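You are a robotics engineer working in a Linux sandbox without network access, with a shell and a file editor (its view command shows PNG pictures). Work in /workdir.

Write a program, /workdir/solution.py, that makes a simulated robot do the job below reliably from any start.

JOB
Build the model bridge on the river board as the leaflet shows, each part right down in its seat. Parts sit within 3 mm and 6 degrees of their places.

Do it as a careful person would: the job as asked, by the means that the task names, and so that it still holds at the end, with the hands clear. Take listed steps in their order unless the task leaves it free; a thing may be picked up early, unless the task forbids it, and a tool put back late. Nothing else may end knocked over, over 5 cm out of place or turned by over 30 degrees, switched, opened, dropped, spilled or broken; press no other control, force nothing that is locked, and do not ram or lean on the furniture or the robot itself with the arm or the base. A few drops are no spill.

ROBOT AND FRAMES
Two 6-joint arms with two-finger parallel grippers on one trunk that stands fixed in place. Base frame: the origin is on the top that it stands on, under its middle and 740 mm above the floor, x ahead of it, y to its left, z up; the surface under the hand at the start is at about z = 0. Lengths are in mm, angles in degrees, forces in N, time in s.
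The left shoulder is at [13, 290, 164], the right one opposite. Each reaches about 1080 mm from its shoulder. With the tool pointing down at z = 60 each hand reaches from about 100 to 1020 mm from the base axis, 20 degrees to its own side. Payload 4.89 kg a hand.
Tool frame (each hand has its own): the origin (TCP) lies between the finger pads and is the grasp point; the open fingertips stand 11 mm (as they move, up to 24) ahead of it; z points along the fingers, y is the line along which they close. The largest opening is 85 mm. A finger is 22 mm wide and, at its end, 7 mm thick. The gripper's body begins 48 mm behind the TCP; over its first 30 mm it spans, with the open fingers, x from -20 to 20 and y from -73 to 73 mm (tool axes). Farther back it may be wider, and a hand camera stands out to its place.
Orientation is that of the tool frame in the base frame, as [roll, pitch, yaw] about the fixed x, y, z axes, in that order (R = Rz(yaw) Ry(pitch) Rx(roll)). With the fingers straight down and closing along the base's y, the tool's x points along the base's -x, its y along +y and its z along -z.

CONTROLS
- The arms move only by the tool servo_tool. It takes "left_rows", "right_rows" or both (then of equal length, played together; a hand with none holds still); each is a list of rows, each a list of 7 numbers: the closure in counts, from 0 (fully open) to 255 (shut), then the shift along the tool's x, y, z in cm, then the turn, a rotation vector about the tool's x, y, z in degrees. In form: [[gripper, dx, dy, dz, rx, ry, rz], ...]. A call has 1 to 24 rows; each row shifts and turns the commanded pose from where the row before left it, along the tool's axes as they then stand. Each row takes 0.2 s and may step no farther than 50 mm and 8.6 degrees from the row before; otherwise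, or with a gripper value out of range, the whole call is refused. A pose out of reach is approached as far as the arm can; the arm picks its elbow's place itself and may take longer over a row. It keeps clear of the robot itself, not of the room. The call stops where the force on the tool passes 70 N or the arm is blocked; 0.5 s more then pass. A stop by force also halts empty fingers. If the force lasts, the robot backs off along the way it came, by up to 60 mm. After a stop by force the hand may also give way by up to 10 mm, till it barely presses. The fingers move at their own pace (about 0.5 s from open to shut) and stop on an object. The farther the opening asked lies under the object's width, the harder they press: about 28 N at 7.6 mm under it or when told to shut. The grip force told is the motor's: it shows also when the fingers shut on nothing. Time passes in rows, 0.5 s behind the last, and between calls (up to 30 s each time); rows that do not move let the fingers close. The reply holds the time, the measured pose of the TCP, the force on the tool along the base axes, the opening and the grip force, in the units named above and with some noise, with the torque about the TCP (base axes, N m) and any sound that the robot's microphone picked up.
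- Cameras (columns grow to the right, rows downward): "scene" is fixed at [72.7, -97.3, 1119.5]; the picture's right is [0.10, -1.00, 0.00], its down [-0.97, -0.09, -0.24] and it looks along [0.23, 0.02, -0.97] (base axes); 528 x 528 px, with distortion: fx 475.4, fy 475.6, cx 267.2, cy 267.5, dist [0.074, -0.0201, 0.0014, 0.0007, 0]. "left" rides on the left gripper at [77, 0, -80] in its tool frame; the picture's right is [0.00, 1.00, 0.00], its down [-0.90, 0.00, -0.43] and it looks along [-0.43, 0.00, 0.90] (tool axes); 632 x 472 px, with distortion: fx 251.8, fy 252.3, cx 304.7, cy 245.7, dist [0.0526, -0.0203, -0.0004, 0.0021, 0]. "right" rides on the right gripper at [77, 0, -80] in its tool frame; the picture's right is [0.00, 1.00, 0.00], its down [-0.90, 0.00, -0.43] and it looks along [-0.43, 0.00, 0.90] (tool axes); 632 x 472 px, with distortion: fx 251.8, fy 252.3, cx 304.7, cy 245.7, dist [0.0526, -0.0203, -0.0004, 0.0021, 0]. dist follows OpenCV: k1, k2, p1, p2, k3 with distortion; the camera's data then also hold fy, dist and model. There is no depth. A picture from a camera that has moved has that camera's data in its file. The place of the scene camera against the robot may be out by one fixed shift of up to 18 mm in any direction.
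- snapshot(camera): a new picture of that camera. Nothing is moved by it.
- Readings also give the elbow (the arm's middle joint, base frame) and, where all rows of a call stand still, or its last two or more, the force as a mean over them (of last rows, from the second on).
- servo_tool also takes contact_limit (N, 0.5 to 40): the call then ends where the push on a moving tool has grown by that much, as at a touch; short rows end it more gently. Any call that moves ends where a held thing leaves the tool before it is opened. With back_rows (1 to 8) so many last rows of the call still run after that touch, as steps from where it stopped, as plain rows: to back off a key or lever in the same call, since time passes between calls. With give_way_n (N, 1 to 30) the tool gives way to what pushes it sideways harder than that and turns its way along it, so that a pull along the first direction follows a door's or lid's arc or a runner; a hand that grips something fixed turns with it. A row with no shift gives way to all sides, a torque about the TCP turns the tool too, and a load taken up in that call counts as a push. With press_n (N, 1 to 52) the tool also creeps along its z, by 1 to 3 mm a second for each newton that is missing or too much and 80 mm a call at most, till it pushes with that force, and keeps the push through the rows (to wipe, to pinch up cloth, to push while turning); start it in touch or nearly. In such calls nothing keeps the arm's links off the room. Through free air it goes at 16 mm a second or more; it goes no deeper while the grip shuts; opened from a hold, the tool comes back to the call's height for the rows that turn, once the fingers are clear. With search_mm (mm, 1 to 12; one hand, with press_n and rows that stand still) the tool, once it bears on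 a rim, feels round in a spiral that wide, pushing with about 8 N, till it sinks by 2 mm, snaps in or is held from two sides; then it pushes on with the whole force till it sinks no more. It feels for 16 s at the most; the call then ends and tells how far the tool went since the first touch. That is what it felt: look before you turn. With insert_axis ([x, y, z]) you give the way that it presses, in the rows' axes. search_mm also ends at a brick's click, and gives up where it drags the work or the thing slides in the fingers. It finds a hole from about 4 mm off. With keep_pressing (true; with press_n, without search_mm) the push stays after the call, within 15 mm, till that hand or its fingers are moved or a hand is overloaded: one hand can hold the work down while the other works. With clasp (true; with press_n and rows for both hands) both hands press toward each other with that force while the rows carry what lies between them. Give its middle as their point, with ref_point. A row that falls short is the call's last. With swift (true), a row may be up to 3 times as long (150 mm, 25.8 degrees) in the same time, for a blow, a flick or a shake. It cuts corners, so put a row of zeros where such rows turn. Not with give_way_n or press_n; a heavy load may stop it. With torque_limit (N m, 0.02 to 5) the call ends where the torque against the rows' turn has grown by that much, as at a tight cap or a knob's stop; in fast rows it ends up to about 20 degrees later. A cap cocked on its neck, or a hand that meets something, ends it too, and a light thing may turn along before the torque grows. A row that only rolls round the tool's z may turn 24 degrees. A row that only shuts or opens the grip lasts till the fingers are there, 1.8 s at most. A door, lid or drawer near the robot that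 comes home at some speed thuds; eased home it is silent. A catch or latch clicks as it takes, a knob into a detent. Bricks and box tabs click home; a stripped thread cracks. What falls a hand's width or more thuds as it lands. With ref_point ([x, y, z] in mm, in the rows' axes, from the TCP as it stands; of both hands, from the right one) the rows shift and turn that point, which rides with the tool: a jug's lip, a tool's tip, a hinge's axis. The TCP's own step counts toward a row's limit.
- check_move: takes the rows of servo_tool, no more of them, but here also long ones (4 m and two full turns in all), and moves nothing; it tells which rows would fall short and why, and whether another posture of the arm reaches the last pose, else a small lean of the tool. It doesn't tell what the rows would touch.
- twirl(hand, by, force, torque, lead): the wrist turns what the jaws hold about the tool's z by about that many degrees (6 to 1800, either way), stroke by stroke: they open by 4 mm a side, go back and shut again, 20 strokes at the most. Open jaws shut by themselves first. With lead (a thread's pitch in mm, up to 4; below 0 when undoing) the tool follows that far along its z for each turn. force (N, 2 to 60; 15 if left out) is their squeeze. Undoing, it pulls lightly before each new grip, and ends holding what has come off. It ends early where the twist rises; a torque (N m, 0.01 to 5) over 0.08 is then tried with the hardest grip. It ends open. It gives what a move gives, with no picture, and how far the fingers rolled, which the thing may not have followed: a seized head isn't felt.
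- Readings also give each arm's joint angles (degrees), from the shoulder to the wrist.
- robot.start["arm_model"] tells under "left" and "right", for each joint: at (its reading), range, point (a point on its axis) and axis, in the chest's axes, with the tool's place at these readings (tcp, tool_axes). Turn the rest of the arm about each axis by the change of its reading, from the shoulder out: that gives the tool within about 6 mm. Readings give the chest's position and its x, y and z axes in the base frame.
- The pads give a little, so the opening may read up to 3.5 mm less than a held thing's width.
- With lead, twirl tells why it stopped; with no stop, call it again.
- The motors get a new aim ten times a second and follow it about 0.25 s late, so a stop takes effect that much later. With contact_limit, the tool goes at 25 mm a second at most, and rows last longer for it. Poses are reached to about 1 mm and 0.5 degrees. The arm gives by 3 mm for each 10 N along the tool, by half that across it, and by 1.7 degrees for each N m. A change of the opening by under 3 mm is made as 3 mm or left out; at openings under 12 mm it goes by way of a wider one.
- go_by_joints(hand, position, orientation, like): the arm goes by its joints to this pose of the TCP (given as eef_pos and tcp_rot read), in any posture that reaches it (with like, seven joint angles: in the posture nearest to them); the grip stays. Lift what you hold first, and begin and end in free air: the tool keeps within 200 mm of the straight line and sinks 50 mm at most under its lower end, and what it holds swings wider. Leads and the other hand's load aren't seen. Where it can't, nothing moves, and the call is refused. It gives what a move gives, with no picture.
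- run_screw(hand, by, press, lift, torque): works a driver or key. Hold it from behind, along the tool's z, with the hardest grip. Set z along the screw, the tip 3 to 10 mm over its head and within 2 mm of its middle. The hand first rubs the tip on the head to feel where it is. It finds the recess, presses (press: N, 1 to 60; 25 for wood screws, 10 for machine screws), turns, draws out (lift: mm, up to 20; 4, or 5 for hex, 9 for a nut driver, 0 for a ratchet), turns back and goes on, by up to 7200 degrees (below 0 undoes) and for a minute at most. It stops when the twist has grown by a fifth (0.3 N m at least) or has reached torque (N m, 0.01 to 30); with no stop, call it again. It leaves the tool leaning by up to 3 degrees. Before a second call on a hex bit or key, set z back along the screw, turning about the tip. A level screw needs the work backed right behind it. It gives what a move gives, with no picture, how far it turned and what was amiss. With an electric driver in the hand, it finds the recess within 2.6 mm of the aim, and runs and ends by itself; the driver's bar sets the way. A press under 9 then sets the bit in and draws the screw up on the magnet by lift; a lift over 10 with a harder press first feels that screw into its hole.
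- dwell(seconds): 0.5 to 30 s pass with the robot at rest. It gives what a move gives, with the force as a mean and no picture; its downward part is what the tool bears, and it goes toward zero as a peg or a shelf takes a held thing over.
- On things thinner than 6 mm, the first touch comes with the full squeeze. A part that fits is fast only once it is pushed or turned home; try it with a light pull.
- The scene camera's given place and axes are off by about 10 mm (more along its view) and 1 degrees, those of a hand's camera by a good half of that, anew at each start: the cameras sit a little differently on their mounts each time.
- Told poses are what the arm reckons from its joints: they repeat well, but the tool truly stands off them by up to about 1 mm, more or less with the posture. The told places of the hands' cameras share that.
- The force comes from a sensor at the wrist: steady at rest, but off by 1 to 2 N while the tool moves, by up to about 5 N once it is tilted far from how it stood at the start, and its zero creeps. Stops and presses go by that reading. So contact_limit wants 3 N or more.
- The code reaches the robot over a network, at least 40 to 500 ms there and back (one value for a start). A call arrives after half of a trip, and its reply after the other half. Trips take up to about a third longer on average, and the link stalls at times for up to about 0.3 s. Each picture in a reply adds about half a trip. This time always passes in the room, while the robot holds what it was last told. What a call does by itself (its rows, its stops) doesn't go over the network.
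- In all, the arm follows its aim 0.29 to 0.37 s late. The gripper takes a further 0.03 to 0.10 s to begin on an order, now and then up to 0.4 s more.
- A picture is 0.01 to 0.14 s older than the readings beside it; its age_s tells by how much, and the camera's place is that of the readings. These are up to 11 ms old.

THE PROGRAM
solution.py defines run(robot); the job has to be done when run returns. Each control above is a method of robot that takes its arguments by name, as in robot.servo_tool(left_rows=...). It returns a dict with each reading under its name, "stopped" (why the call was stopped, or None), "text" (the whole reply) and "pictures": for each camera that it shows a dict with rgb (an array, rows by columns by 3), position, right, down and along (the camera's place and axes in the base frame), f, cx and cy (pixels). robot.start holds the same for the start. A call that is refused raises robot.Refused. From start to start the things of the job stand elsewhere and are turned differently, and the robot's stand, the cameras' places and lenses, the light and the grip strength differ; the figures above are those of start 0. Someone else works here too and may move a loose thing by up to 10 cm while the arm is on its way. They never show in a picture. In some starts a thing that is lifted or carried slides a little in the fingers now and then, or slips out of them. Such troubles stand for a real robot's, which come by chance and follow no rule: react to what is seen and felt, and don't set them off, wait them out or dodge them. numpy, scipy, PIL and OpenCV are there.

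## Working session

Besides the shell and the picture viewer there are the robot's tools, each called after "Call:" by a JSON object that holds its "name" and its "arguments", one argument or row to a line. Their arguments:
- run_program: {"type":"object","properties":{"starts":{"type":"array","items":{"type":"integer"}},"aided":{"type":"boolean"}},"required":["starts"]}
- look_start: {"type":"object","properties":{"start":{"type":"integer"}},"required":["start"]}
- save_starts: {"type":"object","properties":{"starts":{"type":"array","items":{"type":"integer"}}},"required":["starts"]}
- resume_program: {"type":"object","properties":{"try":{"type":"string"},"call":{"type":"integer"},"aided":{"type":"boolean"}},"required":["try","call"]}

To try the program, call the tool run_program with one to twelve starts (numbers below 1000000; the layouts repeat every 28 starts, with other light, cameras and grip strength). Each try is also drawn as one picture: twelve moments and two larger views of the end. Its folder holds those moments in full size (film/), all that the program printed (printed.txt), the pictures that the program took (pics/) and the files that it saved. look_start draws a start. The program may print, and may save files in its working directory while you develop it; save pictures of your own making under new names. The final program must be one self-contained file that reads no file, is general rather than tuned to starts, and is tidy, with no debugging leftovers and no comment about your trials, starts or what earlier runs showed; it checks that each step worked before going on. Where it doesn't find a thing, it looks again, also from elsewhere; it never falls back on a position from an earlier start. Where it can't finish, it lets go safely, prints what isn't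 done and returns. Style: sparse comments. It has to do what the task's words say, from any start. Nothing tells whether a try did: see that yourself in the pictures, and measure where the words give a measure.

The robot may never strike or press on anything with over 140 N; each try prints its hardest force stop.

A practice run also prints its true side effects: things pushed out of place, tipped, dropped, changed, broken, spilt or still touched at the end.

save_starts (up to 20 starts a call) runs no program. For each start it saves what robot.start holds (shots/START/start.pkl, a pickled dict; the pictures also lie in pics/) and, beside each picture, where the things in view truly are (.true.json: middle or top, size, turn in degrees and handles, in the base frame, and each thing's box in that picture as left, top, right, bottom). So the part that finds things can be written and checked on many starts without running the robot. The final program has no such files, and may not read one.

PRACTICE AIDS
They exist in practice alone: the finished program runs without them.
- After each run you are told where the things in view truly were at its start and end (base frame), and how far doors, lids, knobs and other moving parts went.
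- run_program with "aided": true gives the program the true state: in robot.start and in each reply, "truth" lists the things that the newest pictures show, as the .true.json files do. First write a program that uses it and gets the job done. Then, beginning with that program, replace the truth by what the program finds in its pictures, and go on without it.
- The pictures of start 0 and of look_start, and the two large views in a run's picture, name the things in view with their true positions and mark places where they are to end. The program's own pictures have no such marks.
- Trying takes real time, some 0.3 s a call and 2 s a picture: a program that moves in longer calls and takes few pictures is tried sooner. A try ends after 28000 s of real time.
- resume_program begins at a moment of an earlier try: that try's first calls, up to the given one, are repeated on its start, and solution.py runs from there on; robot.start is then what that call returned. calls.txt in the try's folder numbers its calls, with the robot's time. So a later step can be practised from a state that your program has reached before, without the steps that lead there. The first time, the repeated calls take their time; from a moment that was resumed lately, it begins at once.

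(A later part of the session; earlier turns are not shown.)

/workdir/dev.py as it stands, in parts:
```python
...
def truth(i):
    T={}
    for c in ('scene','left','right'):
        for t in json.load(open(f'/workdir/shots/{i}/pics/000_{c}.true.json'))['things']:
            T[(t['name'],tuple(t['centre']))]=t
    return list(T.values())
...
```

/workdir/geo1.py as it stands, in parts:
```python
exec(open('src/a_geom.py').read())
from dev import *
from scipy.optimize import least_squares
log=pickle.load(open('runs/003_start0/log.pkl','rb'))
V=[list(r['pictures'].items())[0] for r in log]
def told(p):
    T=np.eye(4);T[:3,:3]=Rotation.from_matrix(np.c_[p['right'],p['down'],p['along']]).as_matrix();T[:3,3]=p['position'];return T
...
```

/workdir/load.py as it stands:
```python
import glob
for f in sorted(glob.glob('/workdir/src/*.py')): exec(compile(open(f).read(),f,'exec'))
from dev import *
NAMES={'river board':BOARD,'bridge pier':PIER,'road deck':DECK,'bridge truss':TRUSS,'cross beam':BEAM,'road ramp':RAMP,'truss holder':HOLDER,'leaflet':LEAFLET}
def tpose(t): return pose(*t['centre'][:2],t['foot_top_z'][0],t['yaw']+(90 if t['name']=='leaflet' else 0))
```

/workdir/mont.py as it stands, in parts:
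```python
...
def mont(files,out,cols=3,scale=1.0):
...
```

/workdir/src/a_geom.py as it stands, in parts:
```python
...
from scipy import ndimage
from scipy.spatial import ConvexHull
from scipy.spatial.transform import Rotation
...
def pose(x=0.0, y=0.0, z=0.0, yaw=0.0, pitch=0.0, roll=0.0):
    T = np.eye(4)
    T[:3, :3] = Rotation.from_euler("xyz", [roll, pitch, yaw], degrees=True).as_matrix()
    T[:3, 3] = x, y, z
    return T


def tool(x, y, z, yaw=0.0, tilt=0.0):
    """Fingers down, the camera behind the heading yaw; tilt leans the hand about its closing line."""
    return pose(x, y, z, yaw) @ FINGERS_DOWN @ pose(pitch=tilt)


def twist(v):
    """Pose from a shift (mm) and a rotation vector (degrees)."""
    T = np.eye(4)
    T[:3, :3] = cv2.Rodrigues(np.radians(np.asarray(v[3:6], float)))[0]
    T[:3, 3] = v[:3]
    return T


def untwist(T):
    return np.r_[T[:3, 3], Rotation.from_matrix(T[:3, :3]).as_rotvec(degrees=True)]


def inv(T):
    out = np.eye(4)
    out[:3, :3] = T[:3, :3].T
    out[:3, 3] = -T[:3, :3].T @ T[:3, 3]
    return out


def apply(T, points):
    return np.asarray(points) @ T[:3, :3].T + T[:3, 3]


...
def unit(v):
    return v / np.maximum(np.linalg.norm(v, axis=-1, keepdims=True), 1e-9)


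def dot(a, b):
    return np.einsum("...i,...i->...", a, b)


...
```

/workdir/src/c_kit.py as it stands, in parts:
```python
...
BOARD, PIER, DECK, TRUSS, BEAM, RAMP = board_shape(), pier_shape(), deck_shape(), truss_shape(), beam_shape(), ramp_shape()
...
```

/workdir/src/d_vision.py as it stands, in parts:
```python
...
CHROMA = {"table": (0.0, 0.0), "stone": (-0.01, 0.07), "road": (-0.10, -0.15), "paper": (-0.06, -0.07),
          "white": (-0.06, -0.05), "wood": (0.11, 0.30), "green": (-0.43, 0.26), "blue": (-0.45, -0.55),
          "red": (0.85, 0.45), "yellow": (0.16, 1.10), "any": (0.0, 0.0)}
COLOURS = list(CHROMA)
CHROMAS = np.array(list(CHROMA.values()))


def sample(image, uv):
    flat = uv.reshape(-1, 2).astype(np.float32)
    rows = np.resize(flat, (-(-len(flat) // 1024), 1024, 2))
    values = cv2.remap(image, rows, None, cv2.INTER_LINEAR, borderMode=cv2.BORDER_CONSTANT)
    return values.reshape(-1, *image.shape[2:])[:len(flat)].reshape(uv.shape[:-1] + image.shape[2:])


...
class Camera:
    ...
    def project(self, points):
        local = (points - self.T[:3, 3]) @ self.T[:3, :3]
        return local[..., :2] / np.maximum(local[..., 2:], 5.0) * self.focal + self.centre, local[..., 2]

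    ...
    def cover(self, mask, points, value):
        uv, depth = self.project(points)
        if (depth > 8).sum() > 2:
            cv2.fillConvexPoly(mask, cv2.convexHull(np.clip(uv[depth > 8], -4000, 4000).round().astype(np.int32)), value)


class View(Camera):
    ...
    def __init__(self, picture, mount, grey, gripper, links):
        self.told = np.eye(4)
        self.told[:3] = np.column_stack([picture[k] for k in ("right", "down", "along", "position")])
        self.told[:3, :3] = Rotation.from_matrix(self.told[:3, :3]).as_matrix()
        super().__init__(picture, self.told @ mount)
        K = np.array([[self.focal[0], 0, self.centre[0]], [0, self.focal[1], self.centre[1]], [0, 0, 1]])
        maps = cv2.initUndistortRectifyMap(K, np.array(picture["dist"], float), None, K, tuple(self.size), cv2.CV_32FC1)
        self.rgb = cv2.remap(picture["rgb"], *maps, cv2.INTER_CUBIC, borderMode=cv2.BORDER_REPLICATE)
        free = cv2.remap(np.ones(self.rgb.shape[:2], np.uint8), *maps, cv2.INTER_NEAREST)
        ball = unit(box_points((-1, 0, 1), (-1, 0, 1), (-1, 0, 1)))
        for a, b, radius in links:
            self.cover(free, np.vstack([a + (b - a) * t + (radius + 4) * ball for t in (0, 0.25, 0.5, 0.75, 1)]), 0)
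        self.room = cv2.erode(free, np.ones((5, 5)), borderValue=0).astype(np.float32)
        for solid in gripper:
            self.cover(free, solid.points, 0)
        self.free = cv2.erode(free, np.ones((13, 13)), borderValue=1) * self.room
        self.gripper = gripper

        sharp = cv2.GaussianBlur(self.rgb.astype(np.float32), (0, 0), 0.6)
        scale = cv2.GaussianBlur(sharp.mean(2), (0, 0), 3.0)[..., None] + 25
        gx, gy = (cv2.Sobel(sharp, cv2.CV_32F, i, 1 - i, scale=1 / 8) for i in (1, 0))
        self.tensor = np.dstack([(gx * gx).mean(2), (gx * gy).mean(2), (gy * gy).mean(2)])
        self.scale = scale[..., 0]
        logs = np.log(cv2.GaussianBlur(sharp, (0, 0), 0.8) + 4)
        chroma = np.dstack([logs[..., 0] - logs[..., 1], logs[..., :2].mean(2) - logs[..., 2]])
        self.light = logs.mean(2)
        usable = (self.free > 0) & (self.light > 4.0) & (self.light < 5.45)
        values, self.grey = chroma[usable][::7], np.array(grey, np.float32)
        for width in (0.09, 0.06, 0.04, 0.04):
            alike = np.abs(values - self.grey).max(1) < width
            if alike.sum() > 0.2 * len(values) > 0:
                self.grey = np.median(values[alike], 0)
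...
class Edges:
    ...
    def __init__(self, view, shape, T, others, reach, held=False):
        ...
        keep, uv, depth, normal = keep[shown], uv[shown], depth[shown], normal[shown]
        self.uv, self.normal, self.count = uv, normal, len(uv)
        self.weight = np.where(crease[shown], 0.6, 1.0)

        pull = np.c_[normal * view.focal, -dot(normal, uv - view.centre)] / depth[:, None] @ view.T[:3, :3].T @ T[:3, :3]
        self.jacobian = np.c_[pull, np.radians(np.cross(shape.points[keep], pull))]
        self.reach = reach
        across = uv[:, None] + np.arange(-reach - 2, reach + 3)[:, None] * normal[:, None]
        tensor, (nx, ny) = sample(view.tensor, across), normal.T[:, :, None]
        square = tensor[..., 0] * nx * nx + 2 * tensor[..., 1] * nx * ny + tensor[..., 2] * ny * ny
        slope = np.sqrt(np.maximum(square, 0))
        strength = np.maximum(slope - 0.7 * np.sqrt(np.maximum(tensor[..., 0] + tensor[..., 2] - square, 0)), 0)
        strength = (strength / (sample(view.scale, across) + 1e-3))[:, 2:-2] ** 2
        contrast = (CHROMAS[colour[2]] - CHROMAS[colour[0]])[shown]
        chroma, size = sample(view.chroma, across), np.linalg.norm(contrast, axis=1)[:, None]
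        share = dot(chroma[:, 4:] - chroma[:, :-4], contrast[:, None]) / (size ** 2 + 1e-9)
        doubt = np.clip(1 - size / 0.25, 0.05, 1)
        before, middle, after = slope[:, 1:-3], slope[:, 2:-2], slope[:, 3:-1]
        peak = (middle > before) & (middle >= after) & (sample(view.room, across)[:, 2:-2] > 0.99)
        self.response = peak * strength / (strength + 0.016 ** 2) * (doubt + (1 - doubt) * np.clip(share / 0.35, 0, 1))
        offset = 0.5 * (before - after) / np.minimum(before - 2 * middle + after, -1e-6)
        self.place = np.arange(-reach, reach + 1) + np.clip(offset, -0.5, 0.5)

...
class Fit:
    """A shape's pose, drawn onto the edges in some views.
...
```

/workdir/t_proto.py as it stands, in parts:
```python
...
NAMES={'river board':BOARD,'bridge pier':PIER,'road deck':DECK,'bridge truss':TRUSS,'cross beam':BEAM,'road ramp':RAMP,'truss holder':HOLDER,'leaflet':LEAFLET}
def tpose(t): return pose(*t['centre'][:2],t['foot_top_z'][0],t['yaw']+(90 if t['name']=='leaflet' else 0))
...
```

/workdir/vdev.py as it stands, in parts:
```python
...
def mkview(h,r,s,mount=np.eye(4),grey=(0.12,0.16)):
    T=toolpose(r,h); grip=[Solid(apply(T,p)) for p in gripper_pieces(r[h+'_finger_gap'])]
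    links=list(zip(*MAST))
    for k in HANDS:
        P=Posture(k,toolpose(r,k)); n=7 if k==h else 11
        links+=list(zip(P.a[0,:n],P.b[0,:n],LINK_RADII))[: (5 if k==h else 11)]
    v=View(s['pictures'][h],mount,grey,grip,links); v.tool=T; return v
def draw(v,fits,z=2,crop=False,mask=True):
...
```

View /workdir/v/a.png

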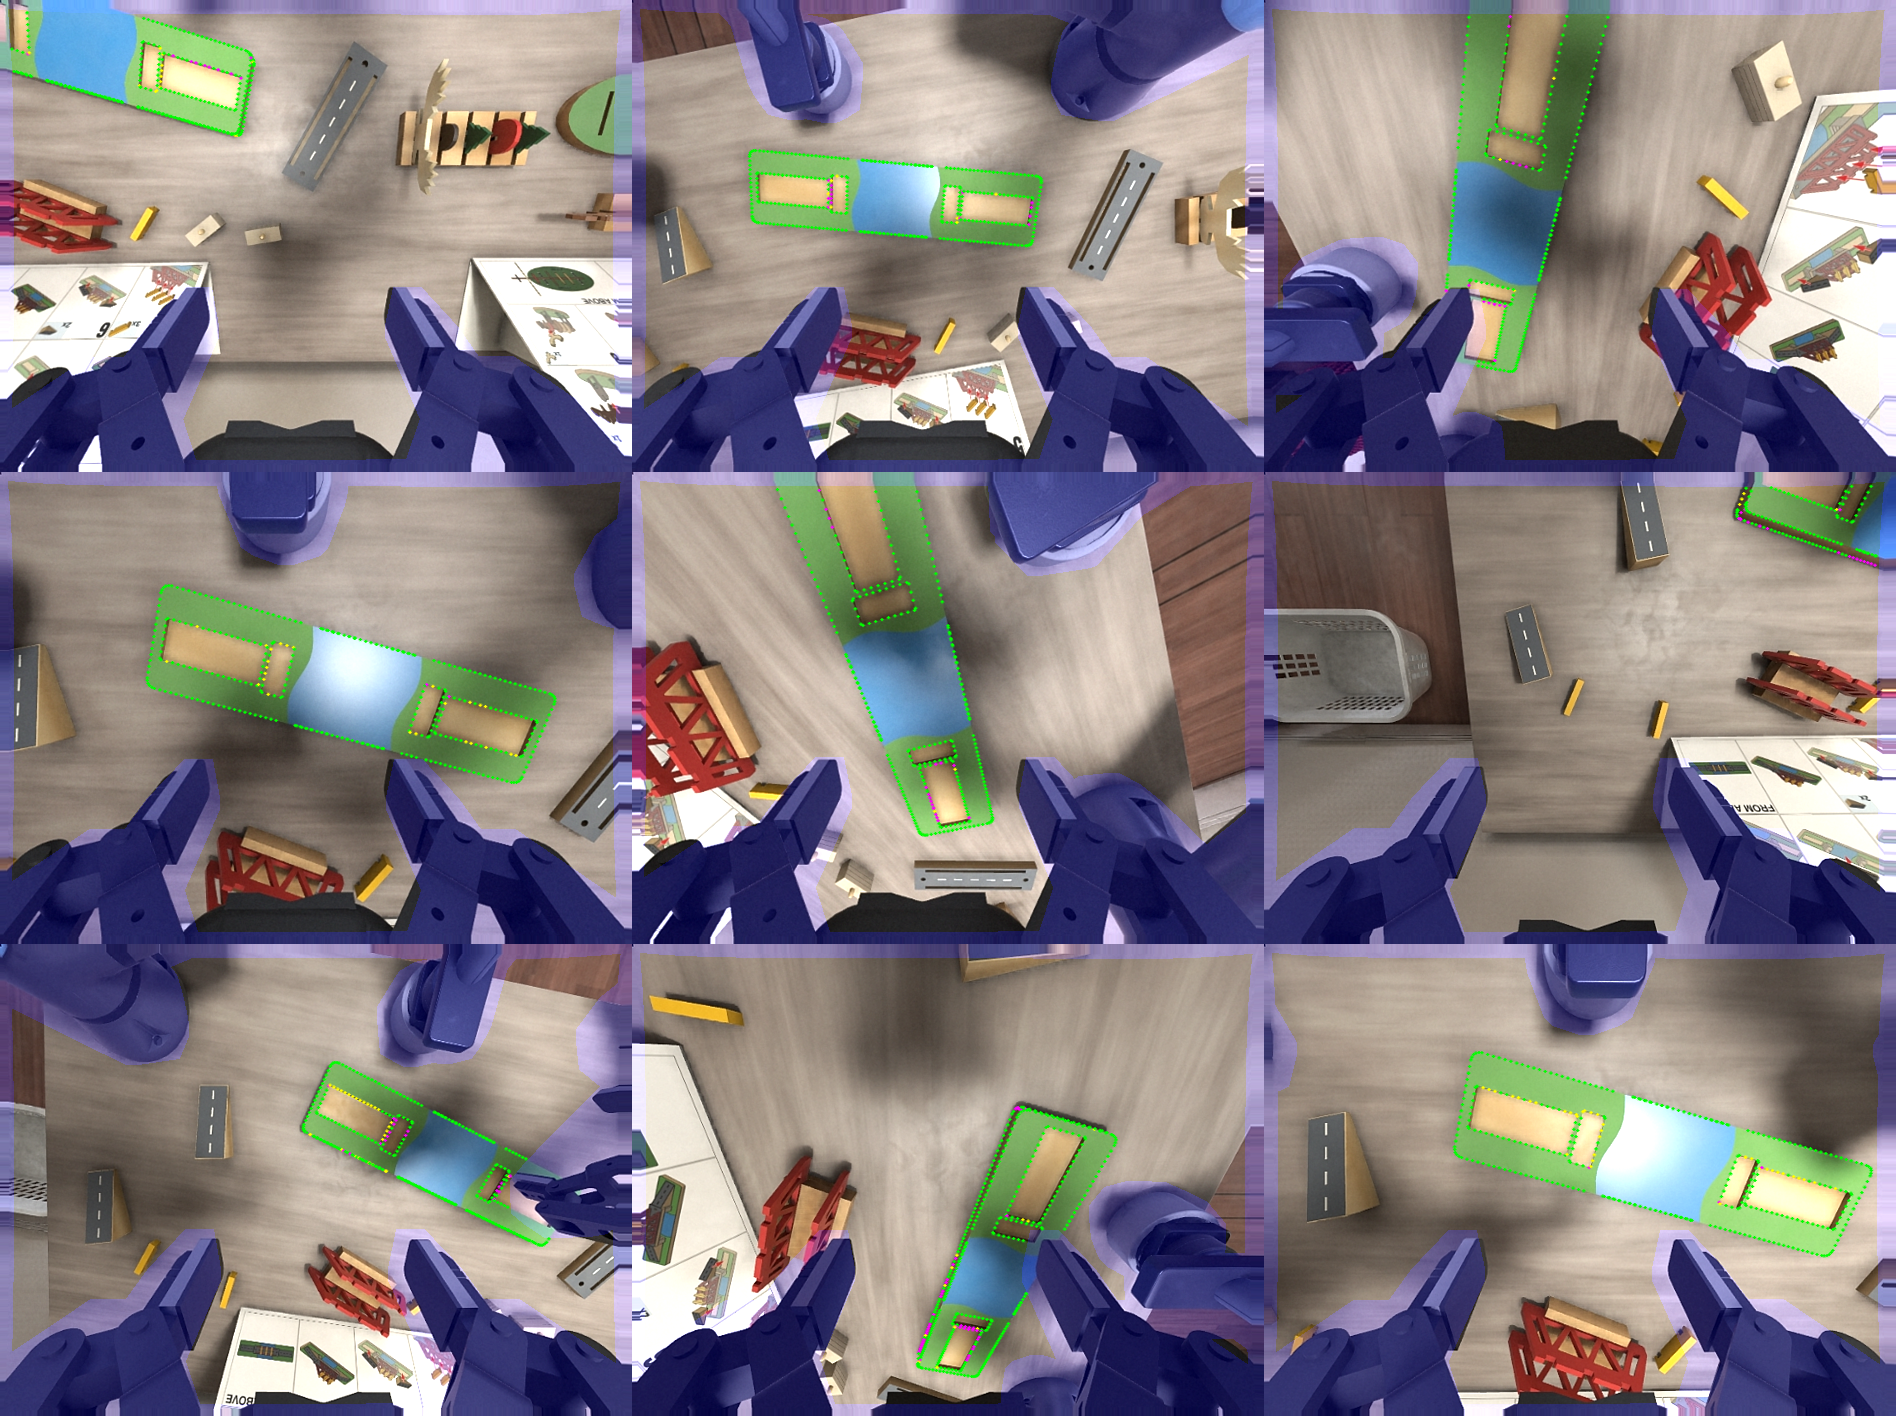

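```bash
cd /workdir && python - <<'E'
s=open('src/d_vision.py').read()
s=s.replace('''        uv, depth = self.project(points)
        if (depth > 8).sum() > 2:
            cv2.fillConvexPoly(mask, cv2.convexHull(np.clip(uv[depth > 8], -4000, 4000).round().astype(np.int32)), value)
''','''        depth = self.project(points)[1] - 8
        front, back = points[depth > 0], points[depth <= 0]
        if len(front):
            share = depth[depth > 0, None] / (depth[depth > 0, None] - depth[depth <= 0])
            cut = front[:, None] + share[..., None] * (back - front[:, None])
            uv = self.project(np.r_[front, cut.reshape(-1, 3)])[0]
            cv2.fillConvexPoly(mask, cv2.convexHull(uv.round().astype(np.int32)), value)
''')
s=s.replace('''        scale = cv2.GaussianBlur(sharp.mean(2), (0, 0), 3.0)[..., None] + 25
        gx, gy = (cv2.Sobel(sharp, cv2.CV_32F, i, 1 - i, scale=1 / 8) for i in (1, 0))
        self.tensor = np.dstack([(gx * gx).mean(2), (gx * gy).mean(2), (gy * gy).mean(2)])
        self.scale = scale[..., 0]
''','''        self.scale = cv2.GaussianBlur(sharp.mean(2), (0, 0), 3.0) + 25
        self.slopes = [cv2.Sobel(sharp, cv2.CV_32F, i, 1 - i, scale=1 / 8) for i in (1, 0)]
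''')
a=s.index("        tensor, (nx, ny) = sample")
b=s.index("        offset = 0.5 *")
s=s[:a]+'''        (gx, gy), (nx, ny) = (sample(g, across) for g in view.slopes), normal.T[:, :, None, None]
        steep, sideways = gx * nx + gy * ny, gx * ny - gy * nx
        colour, own = colour[::2, shown], own[::2, shown]
        contrast = CHROMAS[colour[1]] - CHROMAS[colour[0]]
        size = np.linalg.norm(contrast, axis=1)[:, None]

        # Next to a strong colour, a mix of the channels that is blind to the other side ignores its shading too.
        a, b = (CHROMAS[colour] + view.grey).transpose(2, 0, 1)
        tints = unit(np.exp(np.stack([a / 2, -a / 2, -b], -1)))
        vivid = (own & np.isin(colour, VIVID)).astype(float)
        sign = (vivid[1] - vivid[0])[:, None] * (size > 0.35)
        mix = sign * (np.where(sign > 0, tints[1], tints[0]) - dot(*tints)[:, None] * np.where(sign > 0, tints[0], tints[1]))
        slope, sideways = (np.where(sign != 0, dot(g, unit(mix)[:, None]), np.sqrt((g * g).mean(-1))) for g in (steep, sideways))
        faint = np.where(sign != 0, 0.012 + 0.04 * np.linalg.norm(mix, axis=1)[:, None], 0.016)
        strength = (np.maximum(slope - 0.7 * np.abs(sideways), 0) / (sample(view.scale, across) + 1e-3))[:, 2:-2] ** 2
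        chroma = sample(view.chroma, across)
        share = dot(chroma[:, 4:] - chroma[:, :-4], contrast[:, None]) / (size ** 2 + 1e-9)
        doubt = np.clip(1 - size / 0.25, 0.05, 1)
        before, middle, after = slope[:, 1:-3], slope[:, 2:-2], slope[:, 3:-1]
        peak = (middle > before) & (middle >= after) & (sample(view.room, across)[:, 2:-2] > 0.99)
        self.response = peak * strength / (strength + faint ** 2) * (doubt + (1 - doubt) * np.clip(share / 0.35, 0, 1))
'''+s[b:]
s=s.replace('''CHROMAS = np.array(list(CHROMA.values()))
''','''CHROMAS = np.array(list(CHROMA.values()))
VIVID = [COLOURS.index(c) for c in ("road", "green", "blue", "red", "yellow")]
''')
s+='''

def calibrate(sightings, board):
    """The mounts of the cameras and the place of the board that best explain its fits in views from many sides."""
    cameras = sorted({camera for camera, _, _ in sightings})
    terms = []
    for camera, view, fit in sightings:
        lever = inv(fit.T) @ view.T
        sway = np.column_stack([untwist(lever @ twist(v) @ inv(lever)) for v in np.diag([0.35] * 3 + [0.04] * 3)])
        spread = np.linalg.inv(fit.knowledge + 1e-3 * np.eye(6)) + sway @ sway.T
        terms.append((6 * cameras.index(camera) + 3, view.told, inv(lever), np.linalg.inv(np.linalg.cholesky(spread))))

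    def errors(x):
        place = board @ pose(x[0], x[1], 0, x[2])
        misses = [w @ untwist(inv(told @ twist(x[i:i + 6]) @ seen) @ place) for i, told, seen, w in terms]
        return np.concatenate(misses + [(x[3:].reshape(-1, 6) / [5, 5, 5, 0.6, 0.6, 0.6]).ravel()])

    x = least_squares(errors, np.zeros(3 + 6 * len(cameras)), loss="soft_l1", f_scale=2.0).x
    return {c: twist(x[3 + 6 * i:9 + 6 * i]) for i, c in enumerate(cameras)}, board @ pose(x[0], x[1], 0, x[2])
'''
open('src/d_vision.py','w').write(s)
s=open('src/a_geom.py').read()
s=s.replace("from scipy.spatial import","from scipy.optimize import least_squares\nfrom scipy.spatial import")
open('src/a_geom.py','w').write(s)
E
cat >> vdev.py <<'E'
def calib(i,L,verbose=False):
    b=[t for t in truth(i) if t['name']=='river board'][0]; B=tpose(b); S=[]
    for h,r,s in [l[:3] for l in L]:
        v=mkview(h,r,s)
        f=Fit([v],BOARD,B,(10,10,10,1,1,3),search=(12,12,0,0,0,2))
        f=Fit([v],BOARD,f.T,(10,10,10,1,1,3),search=(4,4,10,0,0,0))
        if f.support>0.6 and f.count>120: S.append((h,v,f))
    M,B2=calibrate(S,B)
    if verbose:
        for h,v,f in S: print(h,f.count,f'{f.support:.2f}',untwist(inv(B2)@v.told@M[h]@inv(v.T)@f.T))
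        print({h:untwist(M[h]) for h in M},untwist(inv(B)@B2))
    return M,B2
E
cat > t1.py <<'E'
exec(open('vdev.py').read())
for i in (0,2,5,7,13,24):
    L=pickle.load(open(f'runs/007_start{i}/log.pkl','rb')); t0=time.time()
    calib(i,L,True); print(time.time()-t0)
E
python t1.py
```

```text
left 270 0.87 [-0.79  0.86 -1.59  2.35  0.24  0.01]
left 354 0.89 [-0.04 -0.2   0.04 -0.12 -0.1   0.06]
left 253 0.91 [ 0.38  0.21  0.05  0.37 -0.1  -0.03]
left 353 0.90 [ 0.04  0.23 -0.06 -0.12  0.02  0.05]
left 299 0.91 [ 0.73 -0.13  0.34 -0.25 -0.1  -0.04]
right 130 0.79 [ 2.31  2.   -1.14  1.07 -0.55 -0.25]
right 354 0.89 [-0.26  0.3  -0.07  0.83 -0.06  0.02]
right 431 0.83 [-0.02  0.06  0.07  0.14 -0.12 -0.06]
right 354 0.91 [-0.07 -0.08 -0.14 -0.02  0.03  0.02]
right 195 0.90 [-0.06 -0.35  0.17  0.24 -0.07 -0.05]
{'left': array([ 4.14,  3.75, -5.48,  0.25,  0.14,  0.01]), 'right': array([-3.27,  0.38, -0.55, -0.44, -0.12, -0.19])} [ 0.75  0.1   0.    0.    0.   -0.13]
1.1918227672576904
left 246 0.72 [-0.14 -0.    0.12  0.07  0.01  0.03]
left 354 0.90 [-0.06  0.12  0.01 -0.02 -0.11 -0.01]
left 307 0.91 [ 0.12  0.22  0.26  0.04 -0.06 -0.05]
left 354 0.92 [ 0.3   0.19  0.1  -0.13 -0.01  0.03]
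left 326 0.90 [ 0.41 -0.49 -0.83 -0.81 -0.19  0.03]
right 195 0.85 [ 0.16 -0.14  0.35  0.11 -0.15 -0.07]
right 317 0.88 [0.08 0.34 0.43 0.13 0.17 0.03]
right 415 0.78 [-0.21 -0.05  0.31 -0.02  0.07  0.02]
right 352 0.92 [-0.33  0.04 -0.02 -0.1   0.03  0.02]
right 300 0.91 [-0.23 -0.69 -0.77 -0.6   0.11 -0.05]
{'left': array([ 1.87,  0.45, -0.52, -0.36,  0.53,  0.13]), 'right': array([  2.26,  -4.73, -12.21,  -0.48,   0.27,  -0.82])} [ 0.02 -0.24  0.    0.    0.   -0.01]
1.0988743305206299
left 137 0.78 [  4.95 -15.06 -29.65  -3.78   1.43  -0.53]
left 426 0.90 [ 0.23  0.26 -0.12 -0.56  0.07  0.01]
left 290 0.86 [ 0.69 -0.21 -1.63 -0.94 -0.47  0.15]
left 346 0.91 [ 0.08 -0.1   0.08 -0.05  0.03  0.03]
left 240 0.89 [ 0.54  0.08  0.38  0.23 -0.17  0.03]
right 126 0.82 [-5.81 -3.01 -3.32 -2.67  1.22 -0.46]
right 349 0.92 [ 0.01  0.17 -0.11 -0.44 -0.09  0.01]
right 365 0.80 [-1.   -0.45 -0.2  -0.55  0.16 -0.05]
right 354 0.93 [-0.01 -0.17  0.05  0.11 -0.01 -0.01]
right 191 0.93 [-0.31 -0.08  0.08  0.35 -0.04 -0.04]
{'left': array([-5.61,  1.18, 13.11,  0.18,  0.54,  0.29]), 'right': array([ 0.52, -3.61, -6.29,  0.06,  0.25,  0.5 ])} [ 0.87 -0.06  0.    0.    0.    0.47]
1.2653872966766357
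left 262 0.78 [-1.69  1.58 -1.66  2.47  0.55  0.04]
left 411 0.86 [-0.04 -0.22  0.61 -0.39 -0.13  0.03]
left 354 0.86 [ 0.62 -0.25  0.35 -0.12 -0.09 -0.01]
left 381 0.77 [ 0.27 -0.46  0.01 -0.19 -0.01  0.03]
left 324 0.83 [-0.04 -0.93 -0.39 -0.34 -0.02  0.01]
right 318 0.76 [-0.48 -0.37  0.91 -0.44  0.19  0.07]
right 339 0.89 [-0.13  0.12  0.22 -0.13  0.1   0.01]
right 354 0.91 [ 0.02  0.54  0.1  -0.11  0.09  0.  ]
right 391 0.81 [-0.3   0.33 -0.09 -0.18 -0.02  0.01]
right 365 0.85 [-0.5  -0.21 -0.55 -0.33  0.17 -0.07]
{'left': array([ 0.76, -3.46,  3.31,  0.34, -0.15,  0.17]), 'right': array([  0.02,  -3.18, -13.44,  -0.05,   0.12,   0.02])} [-0.19 -0.22  0.    0.    0.    0.32]
1.1640832424163818Traceback (most recent call last):
  File "/workdir/t1.py", line 4, in <module>
    calib(i,L,True); print(time.time()-t0)
    ~~~~~^^^^^^^^^^
  File "<string>", line 30, in calib
  File "/workdir/src/d_vision.py", line 175, in __init__
    edges = [Edges(v, shape, self.T, others, 24, held) for v in views]
             ~~~~~^^^^^^^^^^^^^^^^^^^^^^^^^^^^^^^^^^^^
  File "/workdir/src/d_vision.py", line 128, in __init__
    (gx, gy), (nx, ny) = (sample(g, across) for g in view.slopes), normal.T[:, :, None, None]
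    ^^^^^^^^
  File "/workdir/src/d_vision.py", line 128, in <genexpr>
    (gx, gy), (nx, ny) = (sample(g, across) for g in view.slopes), normal.T[:, :, None, None]
                          ~~~~~~^^^^^^^^^^^
  File "/workdir/src/d_vision.py", line 15, in sample
    values = cv2.remap(image, rows, None, cv2.INTER_LINEAR, borderMode=cv2.BORDER_CONSTANT)
cv2.error: OpenCV(4.12.0) /io/opencv/modules/imgproc/src/imgwarp.cpp:1703: error: (-215:Assertion failed) !_map1.empty() in function 'remap'
```

```bash
cd /workdir && python - <<'E'
s=open('src/d_vision.py').read()
s=s.replace("rows = np.resize(flat, (-(-len(flat) // 1024), 1024, 2))","rows = np.resize(flat, (len(flat) // 1024 + 1, 1024, 2))")
open('src/d_vision.py','w').write(s)
E
cat > t2.py <<'E'
exec(open('vdev.py').read())
SH={s.name:s for s in NAMES.values()}
M,B=calib(0,pickle.load(open('runs/007_start0/log.pkl','rb')))
L=pickle.load(open('runs/008_start0/log.pkl','rb'))
ims=[]
for h,r,s,tag,kw in L:
    v=mkview(h,r,s,M[h]); shape=SH[kw['shape']]
    if tag in('hover',):
        f=Fit([v],shape,kw['T'],(5,5,1,.3,.3,3),search=(4,4,0,0,0,4))
        print(tag,shape.name,f.count,f'{f.support:.2f}',untwist(inv(kw['T'])@f.T),f.doubt)
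    elif tag in ('lifted','above'):
        T=v.tool@inv(kw['G'])
        f=Fit([v],shape,T,(3,3,3,3,3,3),search=(2,2,2,0,0,0),held=True); f.held=True
        print(tag,shape.name,f.count,f'{f.support:.2f}',untwist(inv(T)@f.T),f.doubt)
    else: continue
    if tag!='lifted': ims.append(draw(v,[f],2,False,False)[100:900,230:1030])
mont(ims[:2]+ims[4:8],'v/a.png',3,0.8); mont(ims[10:14]+ims[16:],'v/b.png',3,0.8)
E
python t2.py
```

```text
hover pier 169 0.80 [-0.02 -1.19 -1.13 -0.4  -0.1   0.53] [0.16 0.15 0.28 0.18 0.27 0.13]
lifted pier 153 0.75 [-0.49 -0.95 -1.67  0.19  0.37 -0.08] [0.11 0.11 0.13 0.13 0.18 0.13]
above pier 162 0.62 [ 0.64  0.55 -1.17  0.09 -0.11  0.11] [0.11 0.12 0.13 0.13 0.18 0.1 ]
hover pier 154 0.74 [-0.85 -1.46 -0.97  0.29  0.02 -0.05] [0.17 0.16 0.27 0.2  0.28 0.14]
lifted pier 167 0.64 [-0.72 -1.49 -1.65  0.56 -0.94  0.31] [0.12 0.12 0.13 0.15 0.2  0.11]
above pier 149 0.63 [ 0.9  -0.38 -1.34 -0.24 -0.99 -0.07] [0.12 0.11 0.12 0.13 0.19 0.13]
hover deck 378 0.81 [-0.79  1.15  0.29  0.01  0.03  0.24] [0.09 0.06 0.16 0.26 0.13 0.04]
lifted deck 321 0.85 [-1.01  1.27  0.83  0.27  0.02  0.01] [0.06 0.06 0.09 0.36 0.1  0.03]
above deck 315 0.76 [ 1.55  0.97  0.59  0.47 -1.4  -0.91] [0.06 0.06 0.09 0.35 0.09 0.03]
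hover truss 322 0.88 [-0.43  0.41 -0.03 -0.09  0.09  0.25] [0.3  0.08 0.53 0.08 0.22 0.04]
lifted truss 344 0.61 [-0.28  1.47 -0.23  0.3   0.    0.09] [0.21 0.06 0.26 0.06 0.17 0.03]
above truss 198 0.75 [-2.29  0.14  1.63  0.24  1.08  0.04] [0.3  0.07 0.24 0.05 0.18 0.04]
hover truss 322 0.87 [-0.3   0.22  0.45 -0.07  0.02  0.21] [0.3  0.08 0.58 0.08 0.22 0.04]
lifted truss 343 0.54 [-0.34  1.2   0.55  0.14 -0.03  0.16] [0.2  0.06 0.21 0.06 0.14 0.03]
above truss 197 0.68 [-2.74  0.41  1.63  0.16  1.3   0.26] [0.42 0.08 0.27 0.06 0.22 0.05]
hover beam 100 0.94 [-1.11 -0.18 -0.05  0.06 -0.01  0.43] [0.11 0.2  0.4  0.25 0.3  0.11]
lifted beam 96 0.89 [-1.09 -0.29 -0.76 -0.23 -0.05  0.6 ] [0.1  0.19 0.23 0.23 0.29 0.09]
above beam 83 0.72 [-0.68 -1.31 -0.8  -0.1  -0.13  0.64] [0.1  0.19 0.22 0.23 0.3  0.08]
hover beam 100 0.95 [-1.47 -0.55  0.39  0.05 -0.02  0.17] [0.11 0.2  0.41 0.26 0.3  0.11]
lifted beam 97 0.79 [-1.04 -1.02  0.04 -0.41 -0.48 -0.07] [0.1  0.22 0.29 0.4  0.28 0.09]
above beam 76 0.75 [ 0.26  0.7   0.2  -0.28 -0.29  0.07] [0.12 0.21 0.25 0.25 0.34 0.08]
hover beam 215 0.91 [-1.52 -0.24 -0.43  0.02 -0.01 -0.19] [0.06 0.21 0.53 0.28 0.2  0.11]
lifted beam 74 0.91 [-0.89 -0.89  0.84 -0.36  0.12  0.6 ] [0.62 0.14 0.22 0.27 1.78 0.08]
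above beam 74 0.68 [-1.04 -1.59  0.6   0.12 -0.21  0.48] [0.59 0.3  0.41 0.42 1.68 0.09]
hover ramp 352 0.38 [ 0.    0.54 -1.34 -0.16  0.46  0.64] [0.08 0.13 0.16 0.28 0.2  0.12]
lifted ramp 340 0.45 [-0.61  0.7  -0.95  0.24 -0.48  0.28] [0.06 0.15 0.09 0.33 0.14 0.12]
```

View /workdir/v/a.png

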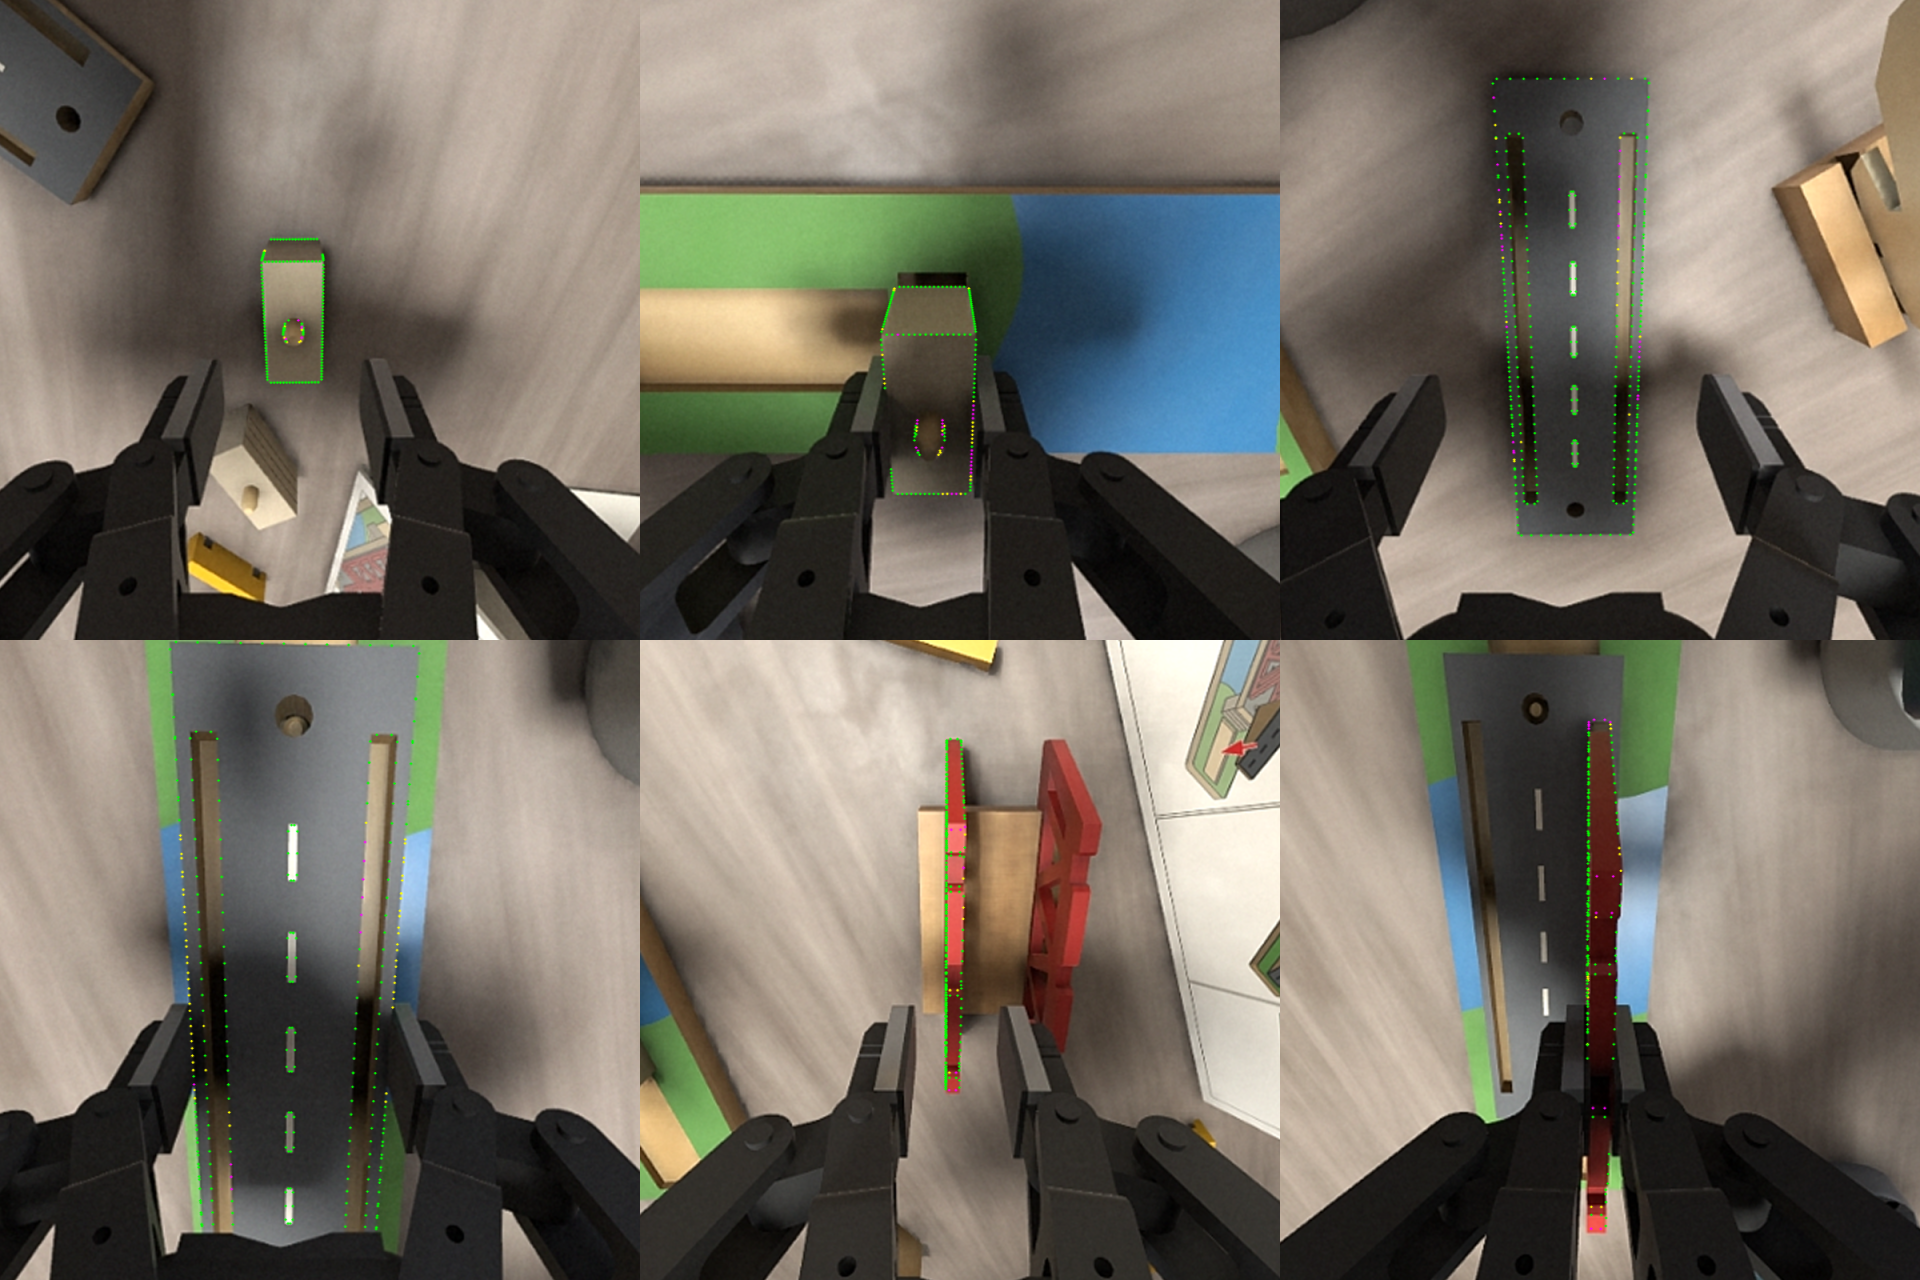

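View /workdir/v/b.png

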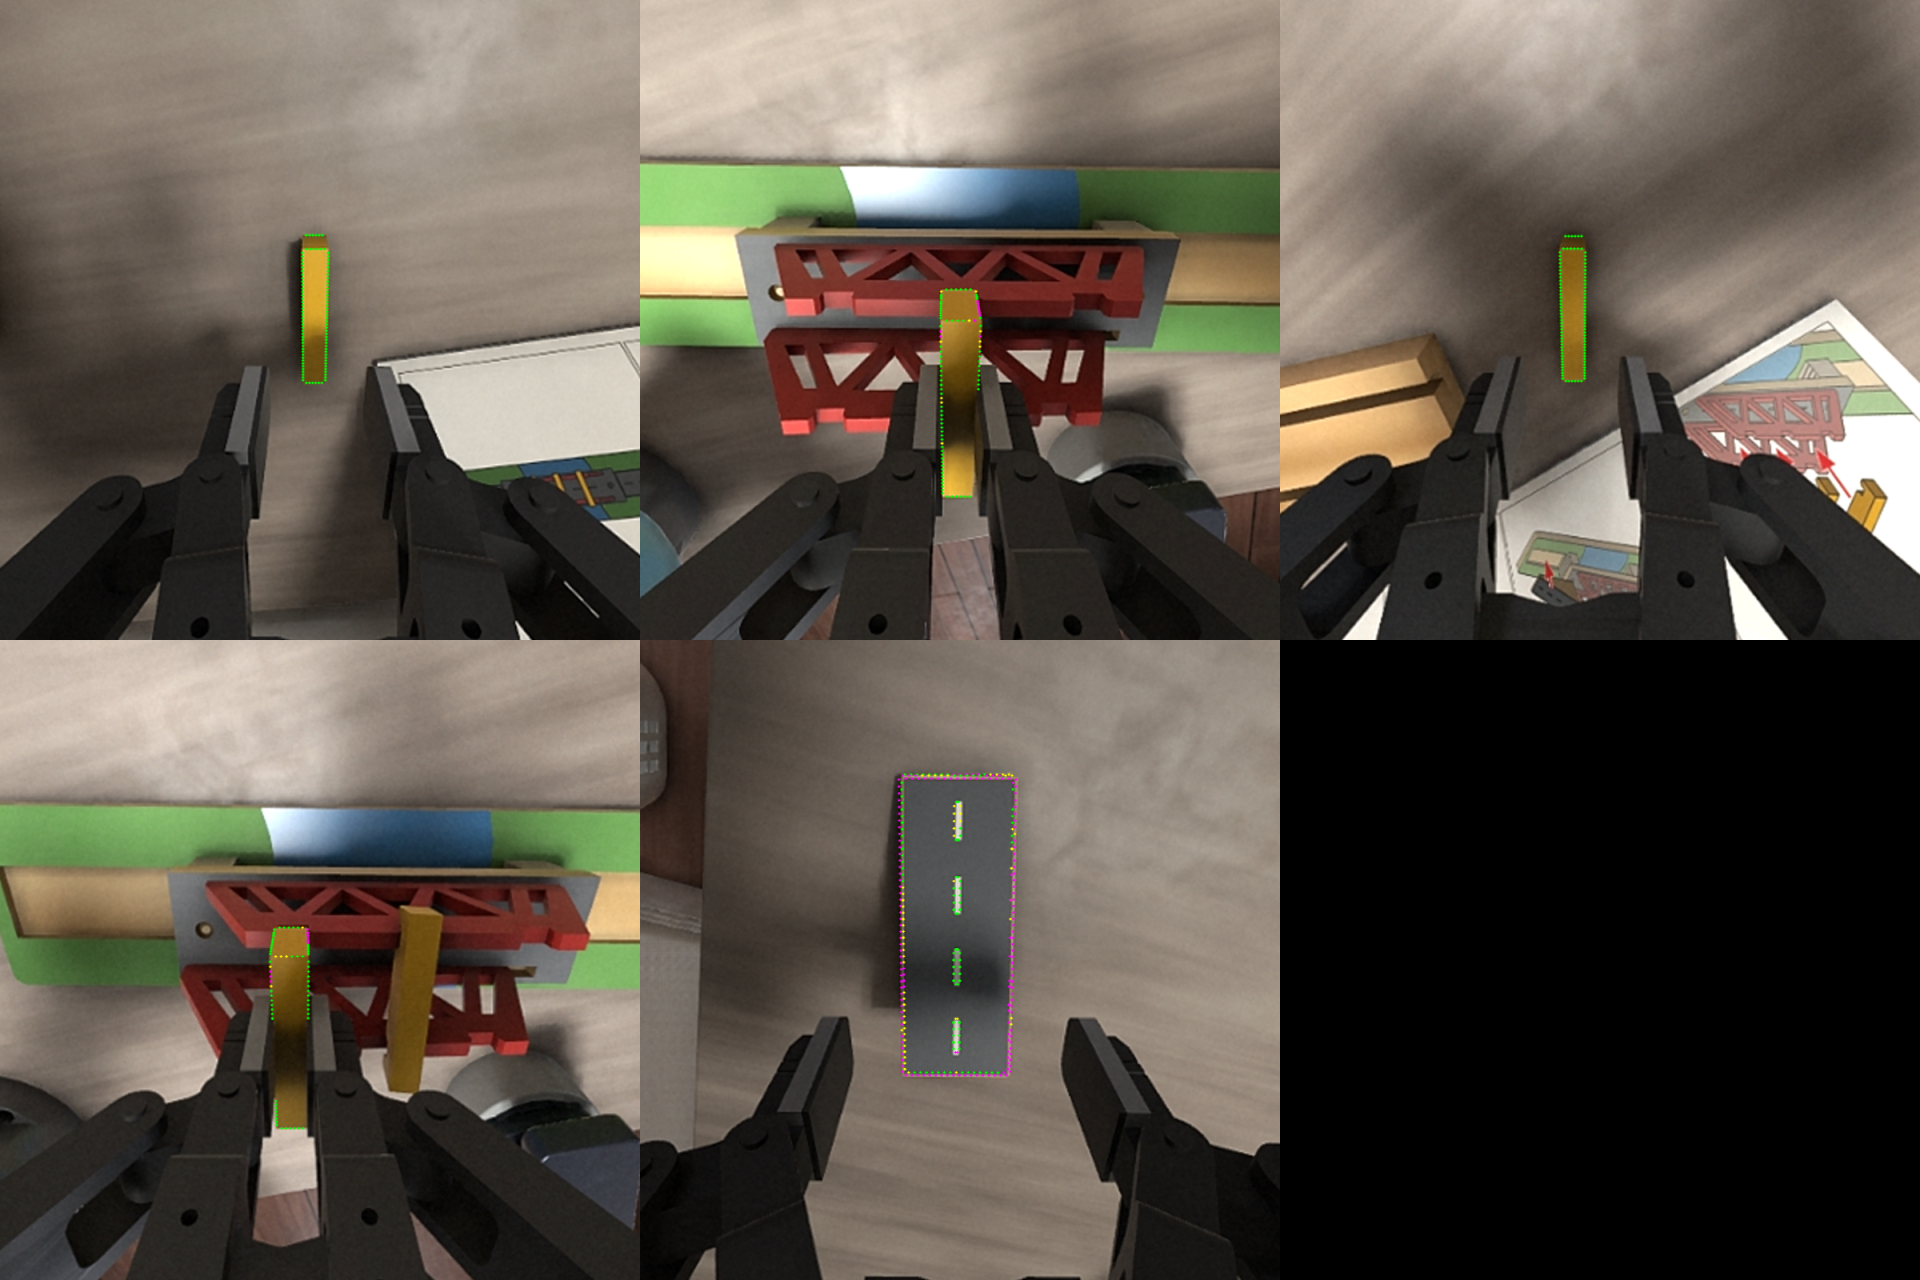

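```bash
cd /workdir && cat > t3.py <<'E'
exec(open('vdev.py').read())
L=pickle.load(open('runs/008_start0/log.pkl','rb'))
ims=[]
for k,(h,r,s,tag,kw) in enumerate(L):
    if tag in ('lifted','above'):
        v=mkview(h,r,s); p=s['pictures'][h]
        u=[t for t in s['truth'] if NAMES.get(t['name']) and NAMES[t['name']].name==kw['shape']]
        u=min(u,key=lambda t:np.linalg.norm(np.array(t['centre'])-v.tool[:3,3]))
        print(tag,kw['shape'],untwist(inv(v.tool)@v.told),apply(inv(v.tool),u['centre']),u['tilt'],p['age_s'])
        if kw['shape'] in('deck','truss') and k<20: ims.append(cv2.resize(cv2.cvtColor(v.rgb,cv2.COLOR_RGB2BGR)[:,220:400],None,fx=2.5,fy=2.5,interpolation=cv2.INTER_CUBIC))
mont(ims,'v/a.png',4)
print(repr(p['position'].tolist()),p['down'].tolist())
E
python t3.py
```

```text
lifted pier [ 77.87  -0.18 -79.96 -19.88 -19.84  88.36] [ 0.12 -0.28 12.9 ] 0 0.1
above pier [ 76.54  -0.91 -79.9  -19.95 -20.1   88.31] [-0.27 -0.21 13.5 ] 0 0.109
lifted pier [ 77.64   0.37 -80.04 -19.97 -19.78  88.39] [ 1.12 -0.3  12.7 ] 0 0.119
above pier [ 76.43  -0.64 -79.77 -19.87 -20.17  88.29] [ 0.71  0.52 13.3 ] 0 0.121
lifted deck [ 77.38   0.61 -80.   -19.96 -19.81  88.38] [-0.93 -0.25 16.08] 0 0.103
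above deck [ 76.14   0.33 -79.68 -20.15 -20.1   88.32] [-1.67  0.47 15.24] 1 0.109
lifted truss [ 77.26   0.55 -79.   -19.87 -19.94  88.3 ] [ 0.17  0.2  31.7 ] 0 0.098
above truss [ 76.82  -0.61 -78.97 -20.12 -20.04  88.36] [-0.2  -0.13 32.5 ] 0 0.102
lifted truss [ 77.14   0.44 -79.37 -19.84 -19.9   88.27] [-0.44  0.18 32.8 ] 0 0.098
above truss [ 77.16  -0.52 -79.43 -20.13 -20.07  88.27] [-0.56 -0.35 32.7 ] 0 0.123
lifted beam [ 76.23  -0.17 -79.2  -20.09 -19.8   88.38] [ 0.73 -0.45 19.4 ] 0 0.116
above beam [ 77.41   0.03 -79.23 -19.86 -20.12  88.24] [ 1.65 -0.11 19.31] 0 0.102
lifted beam [ 77.82   0.43 -79.66 -19.99 -19.8   88.36] [-0.49 -0.31 17.7 ] 0 0.094
above beam [ 76.34  -0.52 -79.73 -19.9  -20.09  88.31] [-0.96  0.54 18.3 ] 0 0.112
lifted beam [ 76.23  -0.3  -79.48 -20.05 -19.87  88.29] [ 0.16 -0.08 19.72] 0 0.113
above beam [ 77.33   0.36 -79.36 -19.92 -20.09  88.3 ] [ 0.75 -0.27 19.24] 1 0.1
lifted ramp [ 76.68  -0.52 -79.3  -20.1  -19.92  88.28] [15.19 -0.73  8.8 ] 0 0.121
[306.8, -465.6, 152.1] [0.867, 0.2505, 0.4309]
```

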